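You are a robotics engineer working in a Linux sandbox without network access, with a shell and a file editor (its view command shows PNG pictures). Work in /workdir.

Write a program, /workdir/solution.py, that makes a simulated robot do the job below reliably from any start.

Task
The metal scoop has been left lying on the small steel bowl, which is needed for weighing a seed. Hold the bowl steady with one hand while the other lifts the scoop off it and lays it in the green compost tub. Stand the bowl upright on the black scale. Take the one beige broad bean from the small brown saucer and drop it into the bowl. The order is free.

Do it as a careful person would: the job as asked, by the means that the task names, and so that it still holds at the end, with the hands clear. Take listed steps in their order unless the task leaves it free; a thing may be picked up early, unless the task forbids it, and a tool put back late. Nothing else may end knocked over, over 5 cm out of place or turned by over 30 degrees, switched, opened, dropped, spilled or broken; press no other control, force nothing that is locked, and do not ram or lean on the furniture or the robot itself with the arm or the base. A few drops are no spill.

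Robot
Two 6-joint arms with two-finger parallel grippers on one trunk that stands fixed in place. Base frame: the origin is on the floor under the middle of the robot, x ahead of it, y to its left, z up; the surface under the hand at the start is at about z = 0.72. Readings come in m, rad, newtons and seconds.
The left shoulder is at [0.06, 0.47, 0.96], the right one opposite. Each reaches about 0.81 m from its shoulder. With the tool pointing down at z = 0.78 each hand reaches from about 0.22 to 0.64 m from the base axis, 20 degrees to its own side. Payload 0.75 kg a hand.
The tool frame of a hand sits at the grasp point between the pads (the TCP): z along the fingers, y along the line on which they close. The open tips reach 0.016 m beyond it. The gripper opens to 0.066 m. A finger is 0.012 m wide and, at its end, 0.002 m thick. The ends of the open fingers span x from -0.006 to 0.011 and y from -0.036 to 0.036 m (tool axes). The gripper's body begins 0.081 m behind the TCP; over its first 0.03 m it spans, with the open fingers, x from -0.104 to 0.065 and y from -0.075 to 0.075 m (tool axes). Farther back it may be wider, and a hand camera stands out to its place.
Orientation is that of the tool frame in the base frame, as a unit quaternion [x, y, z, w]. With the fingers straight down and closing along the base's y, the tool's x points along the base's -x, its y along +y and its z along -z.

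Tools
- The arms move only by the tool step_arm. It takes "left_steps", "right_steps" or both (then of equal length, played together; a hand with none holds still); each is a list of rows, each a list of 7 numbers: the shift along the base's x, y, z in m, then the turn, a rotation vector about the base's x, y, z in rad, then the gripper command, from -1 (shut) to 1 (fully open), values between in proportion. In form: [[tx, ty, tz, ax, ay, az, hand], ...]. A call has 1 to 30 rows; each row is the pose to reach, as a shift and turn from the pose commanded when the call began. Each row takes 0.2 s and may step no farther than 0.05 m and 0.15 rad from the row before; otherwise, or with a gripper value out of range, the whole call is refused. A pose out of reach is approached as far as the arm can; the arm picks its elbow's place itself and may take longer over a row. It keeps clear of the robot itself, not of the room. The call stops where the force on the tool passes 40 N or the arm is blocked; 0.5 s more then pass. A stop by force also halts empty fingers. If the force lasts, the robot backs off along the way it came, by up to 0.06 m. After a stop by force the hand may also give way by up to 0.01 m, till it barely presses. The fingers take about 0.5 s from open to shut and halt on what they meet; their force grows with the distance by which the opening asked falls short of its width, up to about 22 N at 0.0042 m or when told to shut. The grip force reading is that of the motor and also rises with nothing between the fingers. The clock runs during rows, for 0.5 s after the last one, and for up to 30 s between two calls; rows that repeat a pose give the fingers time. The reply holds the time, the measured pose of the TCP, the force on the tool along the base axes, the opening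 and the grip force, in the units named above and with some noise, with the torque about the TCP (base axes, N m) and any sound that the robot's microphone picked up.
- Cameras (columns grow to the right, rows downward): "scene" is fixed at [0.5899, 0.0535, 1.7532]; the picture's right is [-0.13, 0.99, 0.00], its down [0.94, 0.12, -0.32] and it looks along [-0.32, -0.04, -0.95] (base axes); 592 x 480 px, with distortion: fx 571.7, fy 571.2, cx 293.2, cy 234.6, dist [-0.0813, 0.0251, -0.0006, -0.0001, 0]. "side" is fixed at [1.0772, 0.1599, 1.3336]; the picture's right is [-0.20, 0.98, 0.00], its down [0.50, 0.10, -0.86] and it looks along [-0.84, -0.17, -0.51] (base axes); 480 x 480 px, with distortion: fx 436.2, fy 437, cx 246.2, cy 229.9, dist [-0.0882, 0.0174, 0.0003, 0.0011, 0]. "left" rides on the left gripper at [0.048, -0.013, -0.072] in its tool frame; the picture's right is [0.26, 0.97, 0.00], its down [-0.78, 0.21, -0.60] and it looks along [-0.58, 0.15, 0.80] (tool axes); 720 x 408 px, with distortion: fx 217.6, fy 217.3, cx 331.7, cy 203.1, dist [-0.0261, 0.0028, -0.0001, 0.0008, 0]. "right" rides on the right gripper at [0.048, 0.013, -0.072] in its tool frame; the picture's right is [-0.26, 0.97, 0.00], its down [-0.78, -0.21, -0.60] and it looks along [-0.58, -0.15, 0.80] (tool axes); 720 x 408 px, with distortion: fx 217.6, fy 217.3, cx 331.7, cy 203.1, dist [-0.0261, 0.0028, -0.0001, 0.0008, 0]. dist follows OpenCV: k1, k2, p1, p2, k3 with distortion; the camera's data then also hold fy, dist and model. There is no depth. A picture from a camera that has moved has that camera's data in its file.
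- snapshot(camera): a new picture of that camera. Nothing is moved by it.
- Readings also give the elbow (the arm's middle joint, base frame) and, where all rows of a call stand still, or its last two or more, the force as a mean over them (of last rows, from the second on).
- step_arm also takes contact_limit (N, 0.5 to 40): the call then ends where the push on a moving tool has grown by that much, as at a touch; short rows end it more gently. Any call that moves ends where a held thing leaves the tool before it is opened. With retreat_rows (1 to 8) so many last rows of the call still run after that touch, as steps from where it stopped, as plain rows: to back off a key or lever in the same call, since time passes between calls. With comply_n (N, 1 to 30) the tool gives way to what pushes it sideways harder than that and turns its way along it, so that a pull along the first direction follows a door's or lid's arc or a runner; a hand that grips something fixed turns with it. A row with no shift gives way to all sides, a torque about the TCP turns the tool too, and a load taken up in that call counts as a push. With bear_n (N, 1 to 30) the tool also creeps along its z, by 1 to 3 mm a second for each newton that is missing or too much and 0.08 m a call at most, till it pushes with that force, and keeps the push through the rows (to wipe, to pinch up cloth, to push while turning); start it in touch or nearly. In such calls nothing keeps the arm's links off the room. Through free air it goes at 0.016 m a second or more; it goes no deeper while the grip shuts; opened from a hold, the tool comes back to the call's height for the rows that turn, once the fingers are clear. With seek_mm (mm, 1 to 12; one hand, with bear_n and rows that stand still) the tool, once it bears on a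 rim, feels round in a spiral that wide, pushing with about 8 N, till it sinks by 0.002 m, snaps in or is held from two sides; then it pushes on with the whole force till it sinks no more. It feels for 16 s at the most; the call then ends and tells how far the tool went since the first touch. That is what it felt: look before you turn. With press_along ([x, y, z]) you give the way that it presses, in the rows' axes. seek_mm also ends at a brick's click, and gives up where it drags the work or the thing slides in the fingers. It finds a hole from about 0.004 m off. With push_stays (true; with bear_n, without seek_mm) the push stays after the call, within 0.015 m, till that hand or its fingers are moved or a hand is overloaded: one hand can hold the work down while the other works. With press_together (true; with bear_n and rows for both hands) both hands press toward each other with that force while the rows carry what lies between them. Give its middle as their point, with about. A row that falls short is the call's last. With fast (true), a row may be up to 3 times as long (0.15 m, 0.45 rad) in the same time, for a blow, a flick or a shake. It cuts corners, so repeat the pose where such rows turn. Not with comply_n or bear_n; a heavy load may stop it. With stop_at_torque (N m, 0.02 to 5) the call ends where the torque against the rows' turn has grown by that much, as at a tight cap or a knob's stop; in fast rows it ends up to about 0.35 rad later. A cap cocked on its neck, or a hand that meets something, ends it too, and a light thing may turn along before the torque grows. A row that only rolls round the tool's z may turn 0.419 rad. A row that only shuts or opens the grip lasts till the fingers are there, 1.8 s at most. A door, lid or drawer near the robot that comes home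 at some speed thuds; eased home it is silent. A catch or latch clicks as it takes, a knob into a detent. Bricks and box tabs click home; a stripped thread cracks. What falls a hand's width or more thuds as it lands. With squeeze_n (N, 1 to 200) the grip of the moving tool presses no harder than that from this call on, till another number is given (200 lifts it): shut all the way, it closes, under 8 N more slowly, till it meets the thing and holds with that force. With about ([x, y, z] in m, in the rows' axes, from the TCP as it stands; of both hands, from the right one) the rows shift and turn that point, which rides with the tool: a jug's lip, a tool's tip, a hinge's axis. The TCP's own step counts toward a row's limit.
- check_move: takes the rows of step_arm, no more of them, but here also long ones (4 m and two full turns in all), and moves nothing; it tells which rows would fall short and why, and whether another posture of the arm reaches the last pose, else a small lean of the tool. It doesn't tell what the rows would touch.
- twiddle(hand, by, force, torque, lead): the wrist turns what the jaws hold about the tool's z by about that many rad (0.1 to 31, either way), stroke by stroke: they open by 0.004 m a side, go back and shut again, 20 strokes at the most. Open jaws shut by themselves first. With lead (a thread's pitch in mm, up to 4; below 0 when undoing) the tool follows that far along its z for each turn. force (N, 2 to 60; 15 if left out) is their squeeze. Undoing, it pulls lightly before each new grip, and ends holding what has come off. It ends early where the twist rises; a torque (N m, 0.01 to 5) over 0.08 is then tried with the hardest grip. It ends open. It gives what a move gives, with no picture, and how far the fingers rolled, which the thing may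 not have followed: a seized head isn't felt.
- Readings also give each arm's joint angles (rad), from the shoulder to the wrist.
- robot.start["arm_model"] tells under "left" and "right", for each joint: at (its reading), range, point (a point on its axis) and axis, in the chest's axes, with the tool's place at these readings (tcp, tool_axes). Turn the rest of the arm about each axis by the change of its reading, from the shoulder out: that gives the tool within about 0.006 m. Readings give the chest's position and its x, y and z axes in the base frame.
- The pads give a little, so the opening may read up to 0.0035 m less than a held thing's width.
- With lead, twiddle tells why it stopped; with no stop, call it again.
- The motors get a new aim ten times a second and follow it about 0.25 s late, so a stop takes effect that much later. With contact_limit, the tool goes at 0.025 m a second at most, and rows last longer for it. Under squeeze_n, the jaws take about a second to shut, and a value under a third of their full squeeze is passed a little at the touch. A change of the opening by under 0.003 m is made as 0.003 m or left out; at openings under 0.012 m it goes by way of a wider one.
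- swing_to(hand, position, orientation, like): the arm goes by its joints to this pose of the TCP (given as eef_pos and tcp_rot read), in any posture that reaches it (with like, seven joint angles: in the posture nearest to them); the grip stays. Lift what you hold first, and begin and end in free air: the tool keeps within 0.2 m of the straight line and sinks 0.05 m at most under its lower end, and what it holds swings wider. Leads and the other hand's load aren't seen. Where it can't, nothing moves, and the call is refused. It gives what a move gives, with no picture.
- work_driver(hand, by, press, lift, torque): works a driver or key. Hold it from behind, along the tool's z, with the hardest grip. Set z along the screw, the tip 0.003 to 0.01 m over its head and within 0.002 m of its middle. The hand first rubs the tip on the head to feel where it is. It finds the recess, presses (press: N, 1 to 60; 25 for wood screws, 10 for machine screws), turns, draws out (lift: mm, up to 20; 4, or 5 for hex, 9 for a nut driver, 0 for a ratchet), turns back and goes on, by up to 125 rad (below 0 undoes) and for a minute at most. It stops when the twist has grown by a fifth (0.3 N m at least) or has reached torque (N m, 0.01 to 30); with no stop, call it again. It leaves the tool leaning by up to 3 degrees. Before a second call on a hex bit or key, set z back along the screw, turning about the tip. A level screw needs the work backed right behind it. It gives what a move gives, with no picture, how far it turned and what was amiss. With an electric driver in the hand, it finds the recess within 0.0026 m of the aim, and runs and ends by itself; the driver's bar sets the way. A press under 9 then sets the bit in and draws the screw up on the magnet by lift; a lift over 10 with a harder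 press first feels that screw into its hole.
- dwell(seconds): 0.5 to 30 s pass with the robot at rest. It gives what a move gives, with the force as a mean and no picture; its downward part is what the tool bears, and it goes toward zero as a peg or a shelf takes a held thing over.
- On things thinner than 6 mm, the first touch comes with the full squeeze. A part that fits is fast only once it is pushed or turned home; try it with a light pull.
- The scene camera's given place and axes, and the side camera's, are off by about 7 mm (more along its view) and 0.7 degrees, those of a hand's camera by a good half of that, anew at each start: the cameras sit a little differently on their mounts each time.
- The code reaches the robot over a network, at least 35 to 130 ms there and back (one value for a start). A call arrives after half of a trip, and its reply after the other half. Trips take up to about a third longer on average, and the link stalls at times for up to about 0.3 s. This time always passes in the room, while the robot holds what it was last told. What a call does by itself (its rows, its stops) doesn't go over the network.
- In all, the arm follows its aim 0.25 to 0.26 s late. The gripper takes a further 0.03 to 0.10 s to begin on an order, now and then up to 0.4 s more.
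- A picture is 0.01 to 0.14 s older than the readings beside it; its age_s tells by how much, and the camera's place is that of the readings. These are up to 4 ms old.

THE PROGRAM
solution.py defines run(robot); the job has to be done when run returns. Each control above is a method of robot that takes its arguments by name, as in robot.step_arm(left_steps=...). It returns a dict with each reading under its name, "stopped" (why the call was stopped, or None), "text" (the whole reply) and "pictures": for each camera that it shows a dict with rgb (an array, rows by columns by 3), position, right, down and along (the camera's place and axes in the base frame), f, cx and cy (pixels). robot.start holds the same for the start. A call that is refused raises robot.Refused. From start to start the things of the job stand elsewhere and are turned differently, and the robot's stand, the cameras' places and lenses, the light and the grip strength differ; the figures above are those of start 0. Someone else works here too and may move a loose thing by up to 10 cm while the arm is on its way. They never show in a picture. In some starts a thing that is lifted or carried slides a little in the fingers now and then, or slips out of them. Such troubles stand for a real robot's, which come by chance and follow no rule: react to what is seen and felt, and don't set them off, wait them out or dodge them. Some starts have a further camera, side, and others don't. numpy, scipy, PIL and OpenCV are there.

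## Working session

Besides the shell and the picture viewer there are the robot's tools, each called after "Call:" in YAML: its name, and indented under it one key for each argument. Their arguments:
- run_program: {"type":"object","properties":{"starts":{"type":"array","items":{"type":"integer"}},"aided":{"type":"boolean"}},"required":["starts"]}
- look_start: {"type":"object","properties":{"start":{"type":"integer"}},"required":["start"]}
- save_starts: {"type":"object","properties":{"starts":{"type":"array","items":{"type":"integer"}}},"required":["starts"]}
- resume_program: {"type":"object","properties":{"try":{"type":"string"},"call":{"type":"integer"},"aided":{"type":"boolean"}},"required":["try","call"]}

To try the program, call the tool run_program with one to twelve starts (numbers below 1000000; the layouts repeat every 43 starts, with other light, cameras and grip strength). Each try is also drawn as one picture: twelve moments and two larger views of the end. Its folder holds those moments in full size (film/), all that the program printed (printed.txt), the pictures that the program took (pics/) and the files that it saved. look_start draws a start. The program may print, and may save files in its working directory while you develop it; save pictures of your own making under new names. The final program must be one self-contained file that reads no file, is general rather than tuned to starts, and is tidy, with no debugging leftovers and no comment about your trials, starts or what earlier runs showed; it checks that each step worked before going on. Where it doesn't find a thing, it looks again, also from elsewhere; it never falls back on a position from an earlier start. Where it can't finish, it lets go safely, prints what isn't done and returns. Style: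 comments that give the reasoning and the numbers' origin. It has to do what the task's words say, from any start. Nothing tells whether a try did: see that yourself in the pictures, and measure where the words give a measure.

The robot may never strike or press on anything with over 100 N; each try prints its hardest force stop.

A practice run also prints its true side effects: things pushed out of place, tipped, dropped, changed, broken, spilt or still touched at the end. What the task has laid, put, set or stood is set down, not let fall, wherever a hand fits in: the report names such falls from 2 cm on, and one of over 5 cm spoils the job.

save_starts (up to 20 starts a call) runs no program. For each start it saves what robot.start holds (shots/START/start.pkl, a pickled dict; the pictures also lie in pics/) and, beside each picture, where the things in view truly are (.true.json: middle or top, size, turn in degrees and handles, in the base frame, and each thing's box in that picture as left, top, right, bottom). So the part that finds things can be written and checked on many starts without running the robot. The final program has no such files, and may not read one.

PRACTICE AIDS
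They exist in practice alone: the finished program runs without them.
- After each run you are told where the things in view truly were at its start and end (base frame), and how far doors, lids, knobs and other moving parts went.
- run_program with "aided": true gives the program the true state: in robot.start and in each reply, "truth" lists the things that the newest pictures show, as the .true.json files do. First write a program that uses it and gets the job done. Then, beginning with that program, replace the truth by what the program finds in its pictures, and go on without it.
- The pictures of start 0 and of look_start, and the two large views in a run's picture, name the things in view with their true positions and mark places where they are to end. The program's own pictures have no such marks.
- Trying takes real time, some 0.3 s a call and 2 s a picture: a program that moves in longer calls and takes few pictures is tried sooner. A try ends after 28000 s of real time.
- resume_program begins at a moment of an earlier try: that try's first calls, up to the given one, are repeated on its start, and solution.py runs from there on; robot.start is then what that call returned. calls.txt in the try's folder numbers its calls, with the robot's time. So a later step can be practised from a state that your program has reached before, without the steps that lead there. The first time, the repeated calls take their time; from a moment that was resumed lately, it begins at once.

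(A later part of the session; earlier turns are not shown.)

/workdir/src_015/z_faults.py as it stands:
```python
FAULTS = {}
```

```bash
cd /workdir && cat src/a_head.py src/b_arm.py src/c_shapes.py
```

```text
"""Clear the scoop off the bowl, stand the bowl on the scale and put the bean into it.

The right hand pinches the bowl's rim and keeps it while the left hand pinches the
scoop's side wall, lifts the scoop off and lays it in the tub. The right hand then
carries the bowl to the scale and fetches the bean. If the saucer stands so near the
robot's deck that the hand has no room over it, it is first drawn out by some 3 cm.

Things are found by fitting their known outlines to the pictures. Every grasp is closed
in on with the hand's own camera, every step is checked by a look afterwards, and a step
that has not worked is taken up again from what the cameras show then.

Lengths are in metres and angles in degrees unless a name says otherwise.
"""
from functools import cached_property

import cv2
import numpy as np
from scipy.spatial.transform import Rotation

UP = np.array([0.0, 0.0, 1.0])
BENCH = 0.72            # height of the bench top
FREE_X = 0.18, 0.58     # its free strip, from the robot's deck to the plant crates
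MID_X = sum(FREE_X) / 2


class Trouble(Exception):
    """A step that did not work; the text says what was seen or felt."""


# ---------------------------------------------------------------- geometry

def unit(v):
    v = np.asarray(v, float)
    return v / np.linalg.norm(v, axis=-1, keepdims=True)


def turn(rotvec):
    return Rotation.from_rotvec(rotvec).as_matrix()


def rotvec(matrix):
    return Rotation.from_matrix(matrix).as_rotvec()


def about_z(angle):
    return turn(UP * np.radians(angle))


def heading(azimuth):
    """The level unit vector at this angle from the base's x."""
    return about_z(azimuth)[:, 0]


def azimuth_of(v):
    return np.degrees(np.arctan2(v[1], v[0]))


def wrap(angle, period=360.0):
    return (angle + period / 2) % period - period / 2


class Place:
    """Where a thing is: the origin and the axes of its own frame."""

    def __init__(self, p, R):
        self.p, self.R = np.asarray(p, float), R

    @property
    def yaw(self):
        return azimuth_of(self.R[:, 0])

    def of(self, points):
        """Points of this frame in the frame that it stands in."""
        return self.p + np.asarray(points, float) @ self.R.T

    def __matmul__(self, inner):
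        return Place(self.of(inner.p), self.R @ inner.R)

    def inverse(self):
        return Place(-self.p @ self.R, self.R.T)

    def moved(self, shift):
        return Place(self.p + shift, self.R)

    def back(self, distance):
        """A hand's pose, drawn back along its fingers."""
        return self.moved(-distance * self.R[:, 2])


def apart(a, b):
    """The level distance between two places."""
    return np.linalg.norm((a.p - b.p)[:2])


def tool_frame(fingers, camera_side):
    """Tool axes with z along `fingers` and x, the camera's side, nearest to `camera_side`."""
    z = unit(fingers)
    x = unit(camera_side - z * (z @ camera_side))
    return np.column_stack([x, np.cross(z, x), z])


def leaning(azimuth, lean, camera_azimuth):
    """A hand that points down, its wrist tipped by `lean` toward `azimuth`."""
    back = UP * np.cos(np.radians(lean)) + heading(azimuth) * np.sin(np.radians(lean))
    return tool_frame(-back, heading(camera_azimuth))


def astride(outward, slope, lean):
    """A hand astride a wall that flares toward `outward` by `slope`.

    The wrist is tipped along the wall by `lean`, toward the camera's side.
    """
    along = np.cross(UP, outward)
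    slope, lean = np.radians([slope, lean])
    wall = UP * np.cos(slope) + outward * np.sin(slope)
    return tool_frame(-(wall * np.cos(lean) + along * np.sin(lean)), along)



# ---------------------------------------------------------------- moving an arm

OPEN = 0.066                            # widest opening of the fingers
TIPS = np.array([0.0034, 0.0, 0.016])   # the middle of the fingertips, in the tool's axes
JOINTS = [0, 1, 3, 4, 5, 6]             # the third of the seven listed joints is fixed


class Arm:
    """One arm, moved along straight lines with its joints' friction made up for.

    A moving joint trails its command: at the shoulder by 1 to 2 cm at the fingertips. The
    lag has four parts: a constant, the sag under the arm's weight, the friction, and the
    friction that this weight adds. Each joint is commanded ahead of its path by that lag,
    and the four parts are learnt from every move (a Kalman filter for each joint).
    """

    # The parts (rad, and rad per metre of lever) from waist to wrist, as to-and-fro
    # moves measure them, and how far they may be off.
    LAG = np.array([[0, 0, 0.002, 0], [0, 0, 0.005, 0.035], [0, 0, 0.001, 0.03],
                    [0, 0, 0.001, 0.03], [0, 0, 0.002, 0.03], [0, 0, 0.002, 0]], float)
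    LAG_DOUBT = np.array([0.02, 0.03, 0.002, 0.008])

    def __init__(self, robot, side):
        self.robot, self.side = robot, side
        start = robot.start
        model = start["arm_model"][side]
        chest, axes = np.array(start["chest position"]), np.array(start["chest axes"])
        self.rest = np.array(model["at"])[JOINTS]
        self.limits = np.array(model["range"])[JOINTS]
        self.points = chest + np.array(model["point"])[JOINTS] @ axes
        self.axes = unit(np.array(model["axis"])[JOINTS] @ axes)
        self.rest_p = chest + np.array(model["tcp"]) @ axes
        self.rest_R = Rotation.from_matrix((np.array(model["tool_axes"]) @ axes).T).as_matrix()
        self.shoulder = self.points[1]
        self.sense(start)
        self.aim = self.pose                # the pose last commanded
        self.opening = OPEN
        self.way = np.zeros(6)              # the way that each joint last turned
        self.lag = self.LAG.copy()
        self.doubt = np.array([np.diag(self.LAG_DOUBT ** 2)] * 6)

    def sense(self, reply):
        def reading(name):
            return np.array(reply[f"{self.side}_{name}"], float)
        self.pose = Place(reading("eef_pos"), Rotation.from_quat(reading("tcp_rot")).as_matrix())
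        self.gap, self.elbow = float(reading("finger_gap")), reading("elbow")
        # The joint readings are coarser than the tool's, so they only seed the angles.
        seed = reading("joint angles")[JOINTS]
        self.q = self.inverse(self.pose, seed, margin=-1.0)
        if self.q is None:
            self.q = seed

    def forward(self, q):
        """The tool's pose and the Jacobian at these joint angles."""
        R, shift = np.eye(3), np.zeros(3)
        axes, points = [], []
        for axis, point, step in zip(self.axes, self.points, turn(self.axes * (q - self.rest)[:, None])):
            axes.append(R @ axis)
            points.append(R @ point + shift)
            shift = shift + R @ (point - step @ point)
            R = R @ step
        p = R @ self.rest_p + shift
        return Place(p, R @ self.rest_R), np.hstack([np.cross(axes, p - np.array(points)), axes]).T

    def inverse(self, pose, seed, margin=0.06):
        """The joint angles near `seed` for a pose, or None if it is not `margin` (rad) within their range."""
        q = np.array(seed)
        for _ in range(40):
            at, jacobian = self.forward(q)
            miss = np.r_[pose.p - at.p, rotvec(pose.R @ at.R.T)]
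            if np.abs(miss).max() < 2e-5:
                inside = (q > self.limits[:, 0] + margin) & (q < self.limits[:, 1] - margin)
                return q if inside.all() else None
            step = jacobian.T @ np.linalg.solve(jacobian @ jacobian.T + 1e-6 * np.eye(6), miss)
            q += step / max(1.0, np.abs(step).max() / 0.3)
        return None

    def line(self, pose, speed=0.15, q=None):
        """Joint angles, row by row, along the straight line to a pose; None if it has a gap.

        The line starts and ends slowly, since a joint that arrives fast coasts on.
        """
        q = self.q if q is None else q
        start = self.forward(q)[0]
        shift, swing = pose.p - start.p, rotvec(pose.R @ start.R.T)
        # The peak speed is 1.5 times the mean, 0.5 rad/s for a turn, and a row lasts 0.2 s.
        seconds = 1.5 * max(np.linalg.norm(shift) / speed, np.linalg.norm(swing) / 0.5)
        path = []
        for share in (1 - np.cos(np.linspace(0, np.pi, int(seconds / 0.2) + 3)[1:])) / 2:
            before, q = q, self.inverse(Place(start.p + shift * share, turn(swing * share) @ start.R), q)
            if q is None or np.abs(q - before).max() > 0.6:    # a leap like that is the wrist flipping over
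                return None
            path.append(q)
        return path

    def lag_terms(self, q):
        """What the lag's four parts are multiplied by. The weight acts 12 cm behind the TCP."""
        pose, jacobian = self.forward(q)
        lever = jacobian[2] - np.cross(jacobian[3:].T, 0.12 * pose.R[:, 2])[:, 2]
        return np.column_stack([np.ones(6), lever, self.way, self.way * np.abs(lever)])

    def command_for(self, q):
        return self.forward(q + (self.lag_terms(q) * self.lag).sum(1))[0]

    def play(self, path, learn=True):
        """Follow a path of joint angles."""
        poses, start, peak = [self.aim], self.q, self.q
        for q in path:
            # A joint changes its way only for more than 1 mrad: half a millimetre at most.
            turns = (np.abs(q - peak) > 0.001) & ((q - peak) * self.way <= 0)
            self.way = np.where(turns, np.sign(q - peak), self.way)
            peak = np.where((q - peak) * self.way > 0, q, peak)
            last, pose = poses[-1], self.command_for(q)
            shift, swing = pose.p - last.p, rotvec(pose.R @ last.R.T)
            # A row may step by 0.05 m and 0.15 rad, and a call has 30 rows.
            rows = int(max(np.linalg.norm(shift) / 0.048, np.linalg.norm(swing) / 0.145)) + 1
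            poses += [Place(last.p + shift * k / rows, turn(swing * k / rows) @ last.R) for k in range(1, rows + 1)]
        poses = poses[1:] + [poses[-1]]
        for first in range(0, len(poses), 30):
            self.send(poses[first:first + 30])
        # The constant drifts by about 8 mrad for each radian that the arm travels.
        self.doubt[:, 0, 0] += (0.008 * np.linalg.norm(self.q - start)) ** 2 + 0.0005 ** 2
        if learn:
            terms = self.lag_terms(path[-1])
            LEARN(self, path[-1], terms)
            spread = np.einsum("jab,jb->ja", self.doubt, terms)
            gain = spread / ((spread * terms).sum(1, keepdims=True) + 0.001 ** 2)
            self.lag += gain * (path[-1] - self.q)[:, None]
            self.doubt -= gain[:, :, None] * spread[:, None, :]

    def rows(self, poses):
        """Poses as the argument of step_arm and check_move."""
        hand = 2 * self.opening / OPEN - 1
        steps = [np.r_[pose.p - self.aim.p, rotvec(pose.R @ self.aim.R.T), hand].tolist() for pose in poses]
        return {f"{self.side}_steps": steps}

    def send(self, poses, **options):
        """Command these poses as they are, and take the new readings."""
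        reply = self.robot.step_arm(**self.rows(poses), **options)
        self.sense(reply)
        self.aim = poses[-1]
        TEXT(self, reply)
        # Friction and sag leave the tool 3 cm off its command at most. Beyond that, or after
        # a stop, the robot has given up the command and holds the pose that it got to.
        if reply["stopped"] or np.linalg.norm(self.aim.p - self.pose.p) > 0.06:
            self.aim = self.pose
            self.doubt[:, 0, 0] += 0.02 ** 2
            raise Trouble(f"the {self.side} arm was stopped: {reply['stopped'] or 'it fell short'}")

    def clear_at(self, poses):
        """Whether the arm gets through these poses without meeting the robot itself."""
        return "fall short" not in self.robot.check_move(**self.rows(poses))["text"]

    def go(self, pose, speed=0.15, learn=True):
        """Go straight to a pose. A move that is short or may touch something says nothing of the lag."""
        path = self.line(pose, speed)
        if path is None:
            raise Trouble(f"the {self.side} hand does not reach {np.round(pose.p, 2)}")
        self.play(path, learn)
        MOVE(self, pose)

    def feel(self, pose, way, distance, step, give):
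        """Go on from a pose in short steps. Returns whether something held the hand back.

        The arm is soft, about 2 N a millimetre, and its force reading is mostly friction.
        So a touch shows best as the tool falling behind: by `give` within two steps, or by
        twice that in all. In free air it loses 2 mm in two steps at the most.
        """
        lags = [max((pose.p - self.pose.p) @ way, 0.0)] * 2
        for depth in np.linspace(0, distance, int(distance / step + 0.5) + 1)[1:]:
            q = self.inverse(pose.moved(way * depth), self.q)
            if q is None:
                raise Trouble(f"the {self.side} hand is at the end of its reach")
            self.play([q], learn=False)
            lags.append((pose.p - self.pose.p) @ way + depth)
            LOWER(self, depth, lags[-1])
            pressed = lags[-1] - max(lags[-3], 0.0)
            if pressed > give or lags[-1] - max(min(lags), 0.0) > 2 * give:
                # Take the push off again, all but a millimetre.
                self.send([self.aim.moved(-way * max(pressed - 0.001, 0.0))] * 2)
                return True
        return False

    def lower(self, pose, distance):
        """Go down from a pose until something bears the hand, with 6 N or so. Returns whether anything did."""
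        return self.feel(pose, -UP, distance, 0.002, 0.0028)

    def rest_a_while(self):
        """Hold still, for fresh readings."""
        self.send([self.aim])

    def grip(self, opening, squeeze=200):
        """Set the fingers and give them the 1.2 s that they may need; 200 N lifts the limit on the squeeze."""
        self.opening = opening
        self.send([self.aim] * 6, squeeze_n=squeeze)

# ---------------------------------------------------------------- shapes

class Shape:
    """A thing as convex parts, the uppermost first; a part is (corner points, colour).

    `colour` is what the thing is first sought by and `top` the height at which that shows
    from above. `period` is the turn after which it looks the same (0: any turn). A `floor`
    is a part that is seen through the last one. `sure` is the least quality of a fit that
    counts: about two thirds of what the true outline gets.
    """

    def __init__(self, name, colour, top, period, sure, parts, floor=None, hollow=False):
        self.name, self.colour, self.top, self.period, self.sure = name, colour, top, period, sure
        self.parts, self.floor, self.hollow = parts + ([floor] if floor else []), floor, hollow
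        self.corners = np.vstack([corners for corners, _ in parts])
        self.radius = np.linalg.norm(self.corners[:, :2], axis=1).max()
        self.colours = sorted({colour for _, colour in self.parts})


class Stack(Shape):
    """The bowl with the scoop on it; `lie` is the scoop's place in the bowl's frame."""

    def __init__(self, lie):
        parts = [lie.of(corners) for corners, _ in SCOOP.parts] + [RIM]
        super().__init__("bowl with the scoop", "grey", 0.064, 360, 0.33, [(part, "grey") for part in parts])
        self.lie = lie


def oval(a, b, z, count=48):
    """A level ellipse with these half axes."""
    t = np.linspace(0, 2 * np.pi, count, endpoint=False)
    return np.column_stack([a * np.cos(t), b * np.sin(t), np.full(count, z)])


def rounded(length, width, corner, z):
    """A level rectangle with round corners."""
    ring = oval(corner, corner, z, 20) @ about_z(9).T
    return ring + np.sign(ring) * [length / 2 - corner, width / 2 - corner, 0]


def box(xs, ys, zs):
    return np.array([[x, y, z] for x in xs for y in ys for z in zs], float)


def padded(points, margin):
    """Corner points of a convex part that is larger all round."""
    return (np.asarray(points)[:, None] + unit(box((-1, 1), (-1, 1), (-1, 1))) * margin).reshape(-1, 3)


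def trough(stations):
    """The scoop's half-round body, from stations (x, half width, z of the rim)."""
    t = np.linspace(-np.pi / 2, np.pi / 2, 15)
    floors = np.interp([x for x, _, _ in stations], [0.075, 0.11], [-0.0205, -0.0138])
    return np.vstack([np.column_stack([np.full(t.size, x), half * np.sin(t), rim + (floor - rim) * np.cos(t)])
                      for (x, half, rim), floor in zip(stations, floors)])


def rod(stations):
    """A round bar along x, from stations (x, radius, z of its axis)."""
    return np.vstack([oval(r, r, x, 12)[:, [2, 0, 1]] + UP * z for x, r, z in stations])


# The sizes are measured on the things. Each frame stands on the thing's support, but the
# scoop's: that lies at the middle of its length and height, with x toward its mouth.
BOWL_RADIUS, BOWL_HEIGHT, BOWL_FLOOR, BOWL_SLOPE = 0.0545, 0.046, 0.002, 19.0
SCALE_HEIGHT = 0.018
PAN = np.array([0.018, 0.0, SCALE_HEIGHT])      # the pan's middle, away from the display
ON_PAN = 0.025                                  # this far from it, the bowl's foot is still 2 cm inside the edge
TUB_HEIGHT, COMPOST = 0.09, 0.022
TUB_INSIDE = np.array([0.107, 0.077])           # half its length and width just above the compost
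SAUCER_FLOOR = 0.004

TROUGH = trough([(-0.0202, 0.035, 0.0144), (0.015, 0.0369, 0.0153), (0.05, 0.0374, 0.014), (0.075, 0.0362, 0.0087),
                 (0.093, 0.0329, 0.0), (0.104, 0.0208, -0.0095), (0.11, 0.005, -0.0128)])
NECK = rod([(-0.0202, 0.006, 0.0055), (-0.045, 0.006, 0.006)])
HANDLE = rod([(-0.045, 0.006, 0.006), (-0.07, 0.0097, 0.005), (-0.0995, 0.0104, 0.0065),
              (-0.106, 0.0076, 0.007), (-0.109, 0.001, 0.0075)])
# On the bowl the scoop rests with its mouth raised by 9 degrees, rolled by 13 to its left.
ON_BOWL = Place([-0.0095, -0.0023, 0.058], about_z(2) @ turn(np.radians([0, -9, 0])) @ turn(np.radians([-12.7, 0, 0])))
RIM, FLOOR = oval(BOWL_RADIUS, BOWL_RADIUS, BOWL_HEIGHT), oval(0.0385, 0.0385, BOWL_FLOOR)
BEAN_BODY = np.vstack([oval(0.012 * r, 0.0075 * r, z, 24) for r, z in ((0.6, 0.0007), (1, 0.0035), (0.6, 0.0063))])

SCOOP = Shape("scoop", "steel", 0.006, 360, 0.5, [(part, "steel") for part in (TROUGH, HANDLE, NECK)])
STACK = Stack(ON_BOWL)
BOWL = Shape("bowl", "grey", BOWL_HEIGHT, 0, 0.42, [(RIM, "grey")], floor=(FLOOR, "light"))
SCALE = Shape("scale", "grey", SCALE_HEIGHT, 360, 0.55,
              [(box((-0.1, -0.074), (-0.031, 0.031), (SCALE_HEIGHT,)), "light"),
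               (np.vstack([rounded(0.22, 0.17, 0.018, z) for z in (0.004, SCALE_HEIGHT)]), "grey")])
TUB = Shape("tub", "green", TUB_HEIGHT, 180, 0.55,
            [(np.vstack([rounded(0.244, 0.184, 0.02, TUB_HEIGHT), rounded(0.244, 0.184, 0.02, 0.083),
                         rounded(0.205, 0.145, 0.015, 0.0)]), "green")], hollow=True)
SAUCER = Shape("saucer", "red", 0.021, 0, 0.48,
               [(np.vstack([oval(0.0495, 0.0495, 0.02), oval(0.03, 0.03, 0.0)]), "red")])
BEAN = Shape("bean", "beige", 0.0035, 180, 0.32, [(BEAN_BODY, "beige")])
# On the dark compost it is lightness that tells the steel.
LIGHT_SCOOP = Shape("scoop", "light", 0.006, 360, 0.62, [(part, "light") for part in (TROUGH, HANDLE, NECK)])
# The bare bowl passes for the scoop's body, but nothing round it for the handle.
SCOOP_HANDLE = Shape("scoop", "grey", 0.006, 360, 0.36, [(HANDLE, "grey")])
# Beige tells the bean from the saucer and the bowl, but from the wood only its yellow does.
STRAY_BEAN = Shape("bean", "yellow", 0.0035, 180, 0.38, [(BEAN_BODY, "yellow")])
# Steel on the black scale hardly differs in colour, but the bowl's floor mirrors the roof light.
BOWL_ON_SCALE = Shape("bowl", "light", BOWL_FLOOR, 0, 0.45, [(RIM, "light")], floor=(FLOOR, "light"))

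# A finger in the tool's axes, y from its pad outward, measured in the hand cameras'
# pictures: the outline of its end, then its blade and its root as convex parts.
FINGER_END = np.array([[12.2, 10.35, -4], [8.6, 0.2, 16], [-1.7, 0.06, 16], [-15.5, 3.7, -24]]) / 1000
FINGER_PARTS = [np.array([[9, 0, 16], [-2, 0, 16], [19, 5, -39], [19, 25, -39], [16, 21, -25],
                          [-16, 21, -25], [-24, 6, -55], [-24, 25, -55]]) / 1000,
                np.vstack([box((-24, 19), (5, 25), (-39,)), box((28,), (6, 25), (-47, -55)),
                           box((-24, 20), (7, 30), (-70,))]) / 1000]
# The rest of the gripper, within its given bounds: the fingers' rail and what stands across it.
HAND_PARTS = [box((-0.028, 0.028), (-0.075, 0.075), (-0.111, -0.081)),
              box((-0.104, 0.065), (-0.03, 0.03), (-0.2, -0.081))]

# The front of the robot's deck, which overhangs the bench.
DECK = box((FREE_X[0] - 0.1, FREE_X[0]), (-0.6, 0.6), (0.773, 0.833))


def finger(points, gap, side):
    """Points of the finger on this side (1 or -1) of the TCP, at this opening."""
    return (points + [0, gap / 2, 0]) * [1, side, 1]
```

```bash
cd /workdir && cat src/d_view.py
```

```text
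# ---------------------------------------------------------------- seeing

# The steps, in pixels, by which a large outline is fitted: from far off and from nearby.
LADDERS = [(12.0, 6.0, 3.0, 1.5), (6.0, 3.0, 1.5)]
# A loose thing may have been moved by 10 cm, and two views differ by some 3 cm.
MOVED = 0.13


def ramp(value, low, high):
    return np.clip((value - low) / (high - low), 0.0, 1.0)


def search(score, start, spread, rounds, count):
    """Climb a rough score: draw many tries and move the cloud to the best eighth."""
    draws = np.random.default_rng(0)
    mean, cloud = np.array(start, float), np.diag(np.square(spread))
    for _ in range(rounds):
        tries = draws.multivariate_normal(mean, cloud, count)
        tries[0] = mean
        best = tries[np.argsort(-score(tries))[:count // 8]] - mean
        mean, cloud = mean + best.mean(0), 0.3 * cloud + 0.7 * best.T @ best / len(best)
    return mean


def silhouette(points, eye):
    """The closed outline of a convex part as seen from `eye`, and the outward normals
    of the planes through the eye and its edges."""
    rays = unit(points - eye)
    mid = unit(rays.max(0) + rays.min(0))
    flat = rays @ tool_frame(mid, np.roll(mid, 1) + [0.3, -0.7, 0.1])
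    order = cv2.convexHull((flat[:, :2] / flat[:, 2:].clip(0.02) * 1e4).astype(np.float32), returnPoints=False)
    ring = points[np.append(order, order[0])]
    normals = unit(np.cross(ring[:-1] - eye, ring[1:] - eye))
    return ring, normals * -np.sign(normals @ unit(rays.mean(0)))[:, None]


def behind(normals, rays):
    return (rays @ normals.T < 0).all(-1)


def merit(fit, sight, doubt):
    """The score of each try.

    A hidden probe counts as a middling one, so that nothing is gained by hiding. `doubt`, the
    squared distance from what was expected, weighs little: it only settles what the picture leaves open.
    """
    return (fit * sight + 0.3 * (1 - sight)).mean(1) - 0.015 * doubt


class Sighting(Place):
    """A thing's place as fitted to a picture, with the camera's tip that goes with it.

    `quality` is how well the outline's visible share, `sight`, fits the picture.
    """

    def __init__(self, p, R, tip, score, fit, sight):
        super().__init__(p, R)
        self.tip, self.score = tip, score
        self.quality, self.sight = (fit * sight).sum() / (sight.sum() + 1), sight.mean()


class View:
    """A picture with its camera, and what each pixel's colour speaks for."""

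    def __init__(self, picture):
        self.rgb = picture["rgb"]
        self.eye = np.array(picture["position"], float)
        self.axes = Rotation.from_matrix([picture["right"], picture["down"], picture["along"]]).as_matrix()
        self.focus = np.array([picture["f"], picture.get("fy", picture["f"])])
        self.centre = np.array([picture["cx"], picture["cy"]])
        self.bend = picture.get("dist", [0.0, 0.0])[:2]     # the other terms make under 0.5 px
        self.seen = np.ones(self.rgb.shape[:2], np.float32)
        # The point about which the camera may be tipped, by how much it is thought to be
        # (rad, about x and y), and how far that and its height may be off. A fixed camera's
        # given place is good to about 12 mm along its view; its tip is left to the hand cameras.
        self.pivot, self.tip, self.tip_doubt, self.height_doubt = self.eye, np.zeros(2), 0.002, 0.012
        self.blurred = {}

    @cached_property
    def colours(self):
        """Each colour class from 0 to 1, and lightness, judged against the bench's wood.

        The wood fills much of any picture and takes the same colour cast as the rest.
        In logarithms of colour ratios, steel is 0.3 or more bluer than it, the tub 0.2
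        greener, the saucer 0.35 redder and the bean 0.03 to 0.09 yellower.
        """
        rgb = cv2.GaussianBlur(self.rgb.astype(np.float32), (0, 0), 0.7)
        r, g, b = np.log(rgb + 15).transpose(2, 0, 1)
        blue, green = b - r, g - r
        wood = (rgb[..., 0] > 90) & (rgb[..., 0] < 245) & (blue < -0.2) & (green < -0.03) & (green > 0.6 * blue)
        # With next to no wood in sight, its tone in white light has to do.
        tone = [np.median(v[wood]) for v in (blue, green, g)] if wood.mean() > 0.01 else [-0.45, -0.19, 5.0]
        blue, green, light = blue - tone[0], green - tone[1], g - tone[2]
        # Where red is burnt out, wood looks pale and the saucer shows only by its lack of green.
        burnt = ramp(rgb[..., 0], 238, 252) * ramp(rgb[..., 0] - rgb[..., 2], 3, 15)
        leafy = ramp(green - 0.45 * blue, 0.08, 0.18) * (1 - burnt)
        red = np.maximum(ramp(-green, 0.15, 0.35) * ramp(0.45 * blue - green, 0.08, 0.2),
                         burnt * ramp(-green, 0.0, 0.12))
        # Steel that mirrors the bench is brown, but much darker than it.
        grey = np.maximum(ramp(blue, 0.08, 0.3), ramp(-light, 0.65, 1.0)) * (1 - leafy) * (1 - red) * (1 - burnt)
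        beige = (1 - red) * ramp(-blue, -0.25, -0.1)
        yellow = ramp(green - 0.45 * blue, -0.015, 0.045) * ramp(light, -1.0, -0.6) * ramp(-blue, -0.2, -0.05)
        # Steel is lighter than compost and the scale, which are grey too, and white where it glints.
        steel = np.maximum(grey * ramp(light, -1.75, -1.25), ramp(np.float32(self.rgb.min(2)), 205, 235))
        return {"grey": grey, "steel": steel, "green": leafy, "red": red, "beige": beige, "yellow": yellow,
                "light": 1.5 * light}

    def pixels(self, points):
        """Column and row of points in the base frame, with the lens's distortion."""
        local = (points - self.eye) @ self.axes.T
        flat = local[..., :2] / local[..., 2:].clip(1e-4)
        r2 = (flat ** 2).sum(-1, keepdims=True).clip(0, 6)
        return flat * (1 + self.bend[0] * r2 + self.bend[1] * r2 ** 2) * self.focus + self.centre

    def sample(self, image, points):
        at = self.pixels(points).clip(-9, 2000).astype(np.float32)
        return cv2.remap(image, at[..., 0], at[..., 1], cv2.INTER_LINEAR)

    def hide(self, parts):
        """Leave out what lies behind these convex parts (points in the base frame)."""
        height, width = self.seen.shape
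        grid = np.dstack(np.meshgrid(np.arange(0.5, width, 2), np.arange(0.5, height, 2)))
        flat = bent = (grid - self.centre) / self.focus
        for _ in range(4):
            r2 = (flat ** 2).sum(-1, keepdims=True)
            flat = bent / (1 + self.bend[0] * r2 + self.bend[1] * r2 ** 2)
        rays = np.dstack([flat, np.ones(flat.shape[:2])]) @ self.axes
        hidden = np.any([behind(silhouette(part, self.eye)[1], rays) for part in parts], axis=0)
        self.seen *= 1 - cv2.dilate(cv2.resize(hidden.astype(np.float32), (width, height)), np.ones((5, 5)))
        self.blurred = {}

    def layers(self, colours, blur):
        """Red, green, blue, the seen share and the classes of these colours, blurred."""
        key = (*colours, blur)
        if key not in self.blurred:
            stack = np.dstack([self.rgb, self.seen] + [self.colours[colour] for colour in colours])
            self.blurred[key] = cv2.GaussianBlur(stack.astype(np.float32), (0, 0), blur)
        return self.blurred[key]

    def as_seen(self, points, tip):
        """Where points seem to be if the camera is tipped by `tip` about its pivot."""
        return self.pivot + (points - self.pivot) @ turn([*tip, 0]).T

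    def probes(self, shape, place, offset):
        """Pairs of points `offset` pixels inside and outside the outline, and each pair's layer."""
        eye = place.inverse().of(self.eye)
        points, normals, channels, covers = [], [], [], []
        for part in shape.parts:
            ring, planes = silhouette(part[0], eye)
            rays = unit(ring - eye)
            run = np.r_[0, np.cumsum(np.linalg.norm(np.diff(rays, axis=0), axis=1))]
            at = np.arange(0, run[-1], min(shape.radius / np.linalg.norm(eye) / 16, 0.035))
            nearness = np.interp(at, run, 1 / np.linalg.norm(ring - eye, axis=1))
            spots = eye + np.column_stack([np.interp(at, run, rays[:, k]) for k in range(3)]) / nearness[:, None]
            free = np.ones(len(at), bool)
            for cover in covers:
                free &= behind(cover, spots - eye) == (part is shape.floor)
            points.append(spots[free])
            normals.append(planes[np.searchsorted(run, at, "right") - 1][free])
            channels.append(np.full(free.sum(), 4 + shape.colours.index(part[1])))
            covers.append(planes)
        points, normals = np.vstack(points), np.vstack(normals)
        step = normals * np.linalg.norm(points - eye, axis=1, keepdims=True) * offset / self.focus[0]
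        return np.vstack([points - step, points + step]), np.concatenate(channels)

    def agreement(self, layers, points, channels):
        """For each probe: how well it fits (up to 1), and how far it is in sight.

        Half of the fit is an edge of any kind, and half the thing's colour lying on its inner side.
        """
        inner, outer = np.split(self.sample(layers, points), 2, axis=-2)
        change = inner - outer
        level = (inner[..., :3].sum(-1) + outer[..., :3].sum(-1)) / 6
        contrast = np.linalg.norm(change[..., :3], axis=-1) / (level + 40)
        fit = 0.5 * contrast / (contrast + 0.25) + 0.5 * change[:, np.arange(len(channels)), channels].clip(-1, 1)
        return fit, ramp(np.minimum(inner[..., 3], outer[..., 3]), 0.6, 0.95)

    def refine(self, shape, place, offsets, anchor=None):
        """Fit a shape's outline to the picture, from coarse to fine, starting at `place`.

        Sought are the thing's place and turn and how the camera is tipped. The thing is
        expected at the height of `place`, give or take the camera's doubt, and within about
        2 cm and 5 degrees of `anchor`: that keeps a half-seen outline from sliding along itself.
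        """
        state = np.r_[self.as_seen(place.p, self.tip), 0.0, self.tip]
        pixel = np.linalg.norm(place.p - self.eye) / self.focus[0]

        def poses(tries):
            tipped = turn(np.column_stack([tries[:, 4:], np.zeros(len(tries))]))
            level = self.pivot + np.einsum("nji,nj->ni", tipped, tries[:, :3] - self.pivot)
            return level, tipped @ turn(tries[:, 3:4] * UP) @ place.R

        def score(tries):
            level, axes = poses(tries)
            fit, sight = self.agreement(layers, tries[:, None, :3] + points @ axes.transpose(0, 2, 1), channels)
            doubt = ((level[:, 2] - place.p[2]) / self.height_doubt) ** 2
            doubt += (((tries[:, 4:] - self.tip) / self.tip_doubt) ** 2).sum(1)
            if anchor is not None:
                doubt += (((level - anchor.p)[:, :2] / 0.02) ** 2).sum(1) + (tries[:, 3] / 0.08) ** 2
            return merit(fit, sight, doubt)

        for offset in offsets:
            layers = self.layers(shape.colours, 0.5 * offset)
            points, channels = self.probes(shape, Place(state[:3], poses(state[None])[1][0]), offset)
            # The tries spread about as far as the probes reach.
            slack = 1.3 * offset * pixel
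            swing = slack / shape.radius
            spread = [slack, slack, min(2 * slack, self.height_doubt), swing if shape.period else 1e-6,
                      *[min(1.5 * swing, self.tip_doubt)] * 2]
            state = search(score, state, spread, 7, 160)
        level, axes = poses(state[None])
        fit, sight = self.agreement(layers, state[None, None, :3] + points @ axes.transpose(0, 2, 1), channels)
        return Sighting(level[0], turn(state[3] * UP) @ place.R, state[4:], score(state[None])[0], fit, sight)

    def candidates(self, shape, near, reach, count=3, yaws=None):
        """Likely places within `reach` of `near`, at these turns or any: the shape's plan is
        slid and turned over the picture as it would look from straight above."""
        cell = min(0.004, shape.radius / 8)
        half, band = int(shape.radius / cell) + 5, 3
        steps = np.arange(-int(reach / cell) - half, int(reach / cell) + half + 1) * cell
        xs, ys = np.meshgrid(near[0] + steps, near[1] + steps)
        plane = self.as_seen(np.dstack([xs, ys, np.full(xs.shape, near[2] + shape.top)]), self.tip)
        layers = self.sample(self.layers([shape.colour], 1.0), plane)
        neutral = {"light": 0.0, "yellow": 0.2}.get(shape.colour, 0.5)     # what a hidden pixel counts as
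        plan = ((layers[..., 4] - neutral) * layers[..., 3]).astype(np.float32)
        if yaws is None:
            yaws = np.arange(0, shape.period or 1, np.degrees(2.5 * cell / shape.radius))
        disc = cv2.getStructuringElement(cv2.MORPH_ELLIPSE, (2 * band + 1,) * 2)
        matches = []
        for yaw in yaws:
            body = np.zeros((2 * half + 1,) * 2, np.uint8)
            for corners, colour in [shape.floor] if shape.top == BOWL_FLOOR else shape.parts:
                spots = (corners @ about_z(yaw).T)[:, :2] / cell + half
                cv2.fillConvexPoly(body, cv2.convexHull(np.round(spots * 8).astype(np.int32)), 1, shift=3)
            around = cv2.dilate(body, disc) - body
            if shape.hollow:
                around += cv2.erode(body, disc, iterations=4)
                body -= cv2.erode(body, disc)
            stencil = body / body.sum() - around / around.sum()
            matches.append(cv2.matchTemplate(plan, stencil.astype(np.float32), cv2.TM_CCORR))
        matches = np.array(matches)
        xs, ys = xs[half:-half, half:-half], ys[half:-half, half:-half]
        matches[:, (np.hypot(xs - near[0], ys - near[1]) > reach) | (xs < FREE_X[0]) | (xs > FREE_X[1])] = -9
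        places = []
        for _ in range(count):
            k, i, j = np.unravel_index(matches.argmax(), matches.shape)
            places.append(Place([xs[i, j], ys[i, j], near[2]], about_z(yaws[k])))
            alike = np.abs(wrap(np.array(yaws) - yaws[k], shape.period or 360)) < 25
            matches[alike[:, None, None] & (np.hypot(xs - xs[i, j], ys - ys[i, j]) < 0.4 * shape.radius)] = -9
        return places

    def best(self, shape, starts, anchor=None):
        """The best fit from these starts. A large outline is also tried from far off."""
        size = shape.radius * self.focus[0] / np.linalg.norm(starts[0].p - self.eye)
        ladders = LADDERS if size > 60 else [(3.0, 1.5)] if size > 12 else [(1.5, 1.0)]
        fits = [self.refine(shape, start, offsets, anchor) for start in starts for offsets in ladders]
        return max(fits, key=lambda fit: fit.score)

    def find(self, shape, guess, reach):
        """The best place for a shape within `reach` of a guess, at the guess's height."""
        starts = self.candidates(shape, guess.p, reach)
        tilt = about_z(-guess.yaw) @ guess.R
        tilted = [Place(start.p, start.R @ tilt) for start in starts]
        return self.best(shape, tilted + [guess, Place(starts[0].p, guess.R)])

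    def track(self, shape, last, reach=MOVED):
        """The place of a thing that was seen before: near there, unless it fits clearly better within `reach`.

        Its old turn is tried before any other, since a lone corner in sight fits a turned thing
        nearly as well. A fit that has crept 2 cm out of reach has caught on something else.
        """
        found = self.best(shape, [last], last)
        for yaws in ([last.yaw], None) if shape.period else (None,):
            other = self.best(shape, self.candidates(shape, last.p, reach, 2, yaws))
            if other.score > found.score + 0.03 and apart(other, last) < reach + 0.02:
                found = other
        return found

    def fit_slanted(self, shape, start, doubt, offsets):
        """Fit a thing that may lie at any slant, with the camera's tip taken as known.

        `doubt` is how far its place (three values) and its turn (three, rad) may be off `start`.
        """
        def places(tries):
            return start.p + tries[:, :3], turn(tries[:, 3:]) @ start.R

        def agreement(tries):
            p, R = places(tries)
            return self.agreement(layers, self.as_seen(p[:, None] + points @ R.transpose(0, 2, 1), self.tip), channels)

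        def score(tries):
            return merit(*agreement(tries), ((tries / doubt) ** 2).sum(1))

        state = np.zeros(6)
        for offset in offsets:
            layers = self.layers(shape.colours, 0.5 * offset)
            (p,), (R,) = places(state[None])
            points, channels = self.probes(shape, Place(self.as_seen(p, self.tip), turn([*self.tip, 0]) @ R), offset)
            slack = 1.3 * offset * np.linalg.norm(p - self.eye) / self.focus[0]
            spread = slack * np.array([1, 1, 2, 2, 2, 1]) / np.repeat([1, shape.radius], 3)
            state = search(score, state, np.minimum(spread, doubt), 7, 160)
        (p,), (R,) = places(state[None])
        return Sighting(p, R, self.tip, score(state[None])[0], *agreement(state[None]))

    def settle(self, tip, height_doubt):
        """Take this picture's tip as known from a larger thing in it, and its heights nearly so."""
        self.tip, self.tip_doubt, self.height_doubt = tip, 0.002, height_doubt
```

```bash
cd /workdir && cat src/e_hand.py; cat src/z_debug.py src/z_faults.py
```

```text
# ---------------------------------------------------------------- a hand with its camera

LOOKING = leaning(0, 0, 180)    # straight down with the camera behind, so that it looks ahead
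SIDEWAYS = leaning(0, 0, -90)   # with the camera on the right, which keeps the gripper's long side off the deck
REACH = 0.575                   # shoulder to wrist, 3 cm short of a straight arm: there the force reading runs away
EMPTY = 0.0004                  # shut on nothing the gap reads 0, on sheet steel 0.8 mm or more
ROOMY_X = 0.256                 # from here on the gripper clears the deck with its fingertips on the bench
CLEAR = 0.89                    # with the TCP this high, the hand passes over tub and crates


class Hand(Arm):
    """An arm with the camera on its gripper.

    The hand truly lies up to 2 cm and 6 degrees off its reading, and the camera some
    millimetres off its given place. So the camera's place is found from the fingertips in
    its pictures, and the hand is only ever aimed by what its own camera has seen nearby.
    """

    def __init__(self, robot, side):
        super().__init__(robot, side)
        self.sign = 1 if side == "left" else -1
        self.shift, self.records = np.zeros(3), []      # the camera's error, in the tool's axes
        self.tip = np.zeros(2)                          # how far the reading is tipped (rad)
        self.load, self.hold = None, None               # the held shape and its place in the hand
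        self.taken = None                               # the pose in which it was taken
        self.calibrate(robot.start["pictures"][side])

    def calibrate(self, picture):
        """Fit the camera's place to the outline of the fingers' ends in the last pictures.

        The black fingers show only against the bench, so several backgrounds are needed.
        """
        view = View(picture)
        view.eye, view.axes = self.pose.inverse().of(view.eye), view.axes @ self.pose.R
        spots, normals = [], []
        for side in (1, -1):
            corners = finger(FINGER_END, self.gap, side)
            for a, b, count in zip(corners, corners[1:], (10, 6, 12)):
                spots.append(a + (b - a) * np.linspace(0.12, 0.88, count)[:, None])
                normals.append(side * np.cross(unit(spots[-1] - view.eye), unit(b - a)))
        spots = np.vstack(spots)
        pixel = unit(np.vstack(normals)) * np.linalg.norm(spots - view.eye, axis=1, keepdims=True) / view.focus[0]
        self.records = self.records[-7:] + [(view, spots, pixel)]

        def score(shifts):
            total = 0.0
            for (view, spots, pixel), grey in zip(self.records, greys):
                inside, outside = (view.sample(grey, spots + way * offset * pixel - shifts[:, None]) for way in (-1, 1))
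                total = total + np.tanh((outside - inside) / (inside + outside + 30) * 3).mean(1)
            return total / len(greys)

        # From coarse to fine: a camera sits about 4 mm off its given place, and 16 mm at the worst.
        shift = np.zeros(3)
        for offset, spread, count in ((8.0, 0.007, 600), (3.0, 0.002, 200), (1.2, 0.0007, 120)):
            greys = [cv2.GaussianBlur(view.rgb.mean(2, np.float32), (0, 0), 0.55 * offset)
                     for view, _, _ in self.records]
            shift = search(score, shift, [spread] * 3, 6, count)
        # The search may catch on a shadow's edge, so the old place stands unless it is bettered.
        self.shift = max((shift, self.shift), key=lambda shift: score(shift[None])[0])
        CALIB(self, score)

    def fingers(self):
        """The fingers' convex parts in the base frame."""
        return [self.pose.of(finger(part, self.gap, side)) for part in FINGER_PARTS for side in (1, -1)]

    def carried(self):
        """The load's convex parts, with 4 mm for the doubt in its hold."""
        parts = self.load.parts if self.load else []
        return [padded((self.pose @ self.hold).of(corners), 0.004) for corners, _ in parts]

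    def bulk(self):
        """Convex parts that enclose the whole arm, as others see it; its links are 8 cm thick."""
        wrist = self.pose.back(0.2).p
        links = [padded([wrist, self.elbow], 0.06), padded([self.elbow, self.shoulder], 0.06)]
        return self.fingers() + [padded(self.pose.of(part), 0.01) for part in HAND_PARTS] + links + self.carried()

    def look(self, past_load=True):
        """A new picture, with the fingers and, if need be, the load left out."""
        picture = self.robot.snapshot(camera=self.side)["pictures"][self.side]
        if self.gap > 0.012 and not self.load:      # the fingers' inner edges show only with a gap between them
            self.calibrate(picture)
        view = View(picture)
        view.eye = view.eye + self.pose.R @ self.shift
        view.pivot, view.tip, view.tip_doubt = self.pose.p, self.tip, 0.06      # rad: half the largest error
        view.hide(self.fingers() + [view.as_seen(DECK, self.tip)] + (self.carried() if past_load else []))
        LOOK(self, picture, view)
        return view

    def look_over(self, point):
        """A picture from 30 cm above the bench; the point lies 5 cm ahead, where the fingers leave it free."""
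        self.withdraw()
        self.opening = OPEN
        self.go(self.nearest(Place([point[0] - 0.05, point[1], 1.02], LOOKING)), 0.2)
        return self.look()

    def hover(self, point):
        """Go to 12 cm over a point for a closer look, but keep the open fingers off the deck."""
        self.withdraw()
        self.opening = OPEN
        self.go(self.nearest(self.as_read(Place([max(point[0], ROOMY_X), point[1], point[2] + 0.12], SIDEWAYS))))

    def enter(self, pose):
        """Feel along the fingers up to a pose. Returns whether they met something, with 8 N or so, on the way."""
        distance = (pose.p - self.pose.p) @ pose.R[:, 2]
        return self.feel(pose.back(distance), pose.R[:, 2], distance, 0.005, 0.004)

    def take(self, shape, hold, squeeze=200):
        """Shut the fingers on a thing whose place in the hand is to be `hold`."""
        STEP('at ' + shape.name, self)
        self.grip(0, squeeze)
        if self.gap < EMPTY:
            raise Trouble(f"the fingers shut beside the {shape.name}")
        self.load, self.hold, self.taken = shape, hold, self.pose
        STEP('held ' + shape.name, self)

    def check_grip(self):
        if self.gap < EMPTY:
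            raise Trouble(f"the {self.load.name} is not between the fingers")

    def check_hold(self):
        """Measure how the load sits in the fingers; it may have slid or swung about them."""
        # A bowl may hang 9 degrees (0.15 rad) askew; its turn about its own axis does not show.
        doubt = np.array([0.02, 0.02, 0.008, 0.15, 0.15, 0.01])
        view = self.look(past_load=False)
        found = view.fit_slanted(self.load, self.true_pose() @ self.hold, doubt, (6.0, 3.0, 1.5))
        FOUND(self.load, found)
        if found.quality > self.load.sure:
            self.hold = self.true_pose().inverse() @ found

    def release(self, opening):
        """Open the fingers on a load that has got to its place."""
        self.check_grip()
        self.load = None
        self.grip(opening)

    def let_go(self):
        """Set a load down where it was taken from or, failing that, right where it is; then park."""
        if self.load:
            if np.linalg.norm(self.pose.p - self.taken.p) > 0.015:
                try:
                    self.carry(self.nearest(self.taken.moved(UP * 0.1)))
                    self.go(self.taken.moved(UP * 0.012), 0.06)
                except Trouble as trouble:
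                    print(f"let_go: {trouble}")
                self.lower(self.pose, self.pose.p[2] - BENCH)
            self.load = None
            self.grip(self.gap + 0.017)
        self.park()

    def as_read(self, pose):
        """What the readings are to be when the hand truly has this pose."""
        return Place(pose.p, turn([*self.tip, 0]) @ pose.R)

    def true_pose(self):
        """The reading without its tip."""
        return Place(self.pose.p, turn([*-self.tip, 0]) @ self.pose.R)

    def overreach(self, pose):
        """By how much a pose lies beyond easy reach; the wrist is 20 cm behind the TCP."""
        return np.linalg.norm(pose.back(0.2).p - self.shoulder) - REACH

    def first_fit(self, postures, pose_for):
        """The first of these postures whose pose is in easy reach from 12 cm off, and 6 mm clear of the deck."""
        for posture in postures:
            pose = self.as_read(pose_for(posture))
            there = self.overreach(pose) < 0 and self.line(pose.back(0.12))
            path = there and self.line(pose, q=there[-1])
            nearer = pose.moved([-0.006, 0, 0])
            # A wrist that is straighter than 0.25 rad has to spin for every small step.
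            if path and path[-1][4] > 0.25 and self.clear_at([nearer.back(0.12), nearer]):
                return posture
        raise Trouble(f"the {self.side} hand finds no posture for {np.round(pose.p, 2)}")

    def nearest(self, pose):
        """The pose, drawn toward the shoulder until the arm gets there."""
        inward = unit((self.shoulder - pose.p) * [1, 1, 0])
        for distance in np.arange(0, 0.4, 0.02):
            near = pose.moved(inward * distance)
            if self.overreach(near) < 0.005 and self.line(near):
                return near
        raise Trouble(f"the {self.side} hand does not get near {np.round(pose.p, 2)}")

    def carry(self, pose):
        """Take the load to a pose: up first, then across, and only then turned and down."""
        load, goal = self.pose @ self.hold, pose @ self.hold
        rise = UP * max(goal.p[2] - load.p[2], 0.0)
        across = (goal.p - load.p) * [1, 1, 0]
        if rise[2] > 0.01:
            self.go(self.pose.moved(rise), 0.08)
        if np.linalg.norm(across) > 0.1 and self.line(self.pose.moved(across / 2)):
            self.go(self.pose.moved(across / 2), 0.12)
            STEP('midway ' + self.load.name, self)
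        self.go(pose, 0.1)
        self.check_grip()

    def withdraw(self):
        """Out along the fingers and up, to above everything on the bench."""
        if self.pose.p[2] < CLEAR - 0.01:
            self.go(self.pose.back(0.04), 0.06)
            self.go(self.nearest(self.pose.moved(UP * max(CLEAR - self.pose.p[2], 0.0))))

    def park(self):
        """To the hand's own side, out of the other arm's and the fixed cameras' way."""
        self.withdraw()
        self.opening = OPEN
        rest = Place([0.29, 0.35 * self.sign, 1.05], LOOKING)
        if np.linalg.norm(rest.p - self.pose.p) > 0.03:
            self.go(rest, 0.25)


import pickle, time
np.set_printoptions(precision=1, suppress=True, linewidth=220)
LOG, LAST, TRUE, LEARNT, JOB, OUT = [], {}, {}, [], [], []
_print = print
FAULT = []
def say(*a):
    OUT.append(' '.join(str(x) for x in a))
def _truth(reply):
    t = reply.get('truth')
    if t: TRUE.update({x['name']: x for x in (t['things'] if isinstance(t, dict) else t)})
def BEGIN(job):
    JOB.append(job); robot = job.robot; snap = robot.snapshot; _truth(robot.start)
    t = TRUE.get('compost tub')
    if t: FAULT.extend(FAULTS.get(min(TUBS, key=lambda s: np.linalg.norm(np.array(TUBS[s]) - t['centre'])), []))
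    LAST.update({k: v for k, v in robot.start.items() if k not in ('pictures', 'text', 'truth')})
    class R:
        def __getattr__(s, k): return getattr(robot, k)
        def snapshot(s, camera):
            r = snap(camera=camera); _truth(r); LAST['t'] = r.get('t', LAST['t']); return r
    job.robot = job.left.robot = job.right.robot = R()
def END(job):
    for l in LOG: l['pic'] = dict(l['pic'], rgb=cv2.imencode('.png', l['pic']['rgb'])[1])
    pickle.dump(dict(log=LOG, learnt=LEARNT), open('log.pkl', 'wb'))
    open('out.txt', 'w').write('\n'.join(OUT) + '\n')
def TEXT(arm, reply):
    LAST.update({k: v for k, v in reply.items() if k not in ('pictures', 'text', 'truth')})
    extra = [l for l in reply['text'].split('\n') if not l.startswith(('left', 'right', 'chest', 't:'))]
    if extra or reply['stopped']: say('   TEXT', reply['stopped'], extra)
def LEARN(arm, q, terms):
    LEARNT.append(dict(side=arm.side, q=q, got=arm.q.copy(), terms=terms, lag=(terms * arm.lag).sum(1) + q - arm.q, model=arm.lag.copy(), stops=arm.doubt[:, 0, 0].copy()))
def MOVE(arm, pose):
    say(f"  {arm.side[0]} t={LAST['t']:.0f} to", pose.p * 1000, 'err', (arm.pose.p - pose.p) * 1000, 'deg', np.degrees(rotvec(arm.pose.R @ pose.R.T)), 'way', arm.way.astype(int), 'q', np.round(arm.q, 2).tolist(), 'Fz', LAST[arm.side + '_force'][2], 'gap', round(arm.gap * 1000, 1))
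def LOWER(arm, depth, behind):
    OUT[-1] += ('' if OUT[-1].endswith('N') else '\n    feel') + f" {depth*1000:.0f}:{behind*1000:.1f}/{LAST[arm.side + '_force'][2]:.0f}N"
def CALIB(hand, score):
    hand.cq = score(hand.shift[None])[0]
def LOOK(hand, picture, view, tag='look'):
    e = dict(tag=tag, cam=hand if isinstance(hand, str) else hand.side, pic=picture, read=dict(LAST), truth=dict(TRUE), fits=[],
             state=dict(eye=view.eye, pivot=view.pivot, tip=view.tip, tip_doubt=view.tip_doubt, seen=np.packbits(view.seen > .5)))
    if not isinstance(hand, str): e.update(hold=hand.hold and (hand.hold.p, hand.hold.R), shift=hand.shift, pose=(hand.pose.p, hand.pose.R))
    LOG.append(e)
    say(f" [{len(LOG)-1}] {tag} {e['cam']}" + ('' if isinstance(hand, str) else f" shift {hand.shift*1000} cq {hand.cq:.2f}"))
NAMES = {'bowl with the scoop': 'weighing dish', 'bowl': 'weighing dish', 'scoop': 'compost scoop', 'scale': 'seed scale', 'tub': 'compost tub', 'saucer': 'bean saucer', 'bean': 'broad bean seed'}
def FOUND(shape, f):
    name = ([k for k, v in globals().items() if v is shape] + ['STACK'])[0]
    LOG[-1]['fits'].append(dict(shape=name, p=f.p, R=f.R, tip=f.tip, quality=f.quality, sight=f.sight))
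    t = TRUE.get(NAMES[shape.name]); o = ''
    if t: o = f"off {(f.p - [*t['centre'][:2], t['foot_top_z'][0]]) * 1000} trueyaw {t['yaw']}"
    say(f"     {name} {f.p*1000} yaw {f.yaw:.0f} tip {np.degrees(f.tip)} q {f.quality:.2f} s {f.sight:.2f} {o}")
def STEP(tag, hand):
    for f in list(FAULT):
        if f[0] == tag:
            FAULT.remove(f); say('FAULT', f); _print('FAULT', f)
            if f[1] == 'raise': raise Trouble('injected miss')
            if f[1] == 'drop':
                if len(f) > 2: hand.go(hand.pose.moved(np.array(f[2])))
                hand.grip(hand.gap + 0.03); hand.grip(0); raise Trouble('injected slip')
            else:
                job = JOB[0]; P = job.places[f[1]]; mv = lambda P: Place(P.p + [*f[2][:2], 0], about_z(f[2][2]) @ P.R); job.places[f[1]] = mv(P)
                if f[1] == 'tub': job.tub_marks = {c: m and mv(m) for c, m in job.tub_marks.items()}
    if not TRUE: return say(' STEP', tag, 'gap', hand.gap)
    picture = hand.robot.snapshot(camera=hand.side)['pictures'][hand.side]
    view = View(picture); view.eye = view.eye + hand.pose.R @ hand.shift; view.pivot, view.tip, view.tip_doubt = hand.pose.p, hand.tip, 0.06; view.hide(hand.fingers())
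    LOOK(hand, picture, view, tag); o = f'     gap {hand.gap*1000:.1f}'
    for n in ('weighing dish', 'compost scoop', 'broad bean seed'):
        t = TRUE[n]; o += f" | {n.split()[1]} {np.array(t['centre'])*1000} y{t['yaw']:.0f} t{t['tilt']}"
    if hand.load:
        pl = hand.pose @ hand.hold; o += f" | thought {pl.p*1000} y{pl.yaw:.0f} pitch {np.degrees(np.arcsin((turn([*-hand.tip,0])@pl.R)[2,0])):.0f}"
    say(o)
def MISS(m): say('   miss', np.array(m) * (1 if isinstance(m, tuple) else 1000))
def TROUBLE(job, t):
    say('TROUBLE', t); job.overview('scene'); LOG[-1]['tag'] = 'trouble'
    if TRUE: say('     ' + ' | '.join(f"{n.split()[1]} {np.array(TRUE[n]['centre'])*1000} y{TRUE[n]['yaw']:.0f} t{TRUE[n]['tilt']}" for n in dict.fromkeys(NAMES.values()) if n in TRUE))
FAULTS = {6: [('at scoop', 'raise'), ('at scoop', 'raise')], 8: [('scooplift', 'drop')], 4: [('held scoop', 'drop', [0, 0, 0.02])],
          13: [('held scoop', 'drop', [0, 0.004, 0.03])], 17: [('scooplift', 'drop')], 24: [('scooplift', 'drop', [0.005, 0.02, 0.015])]}
```

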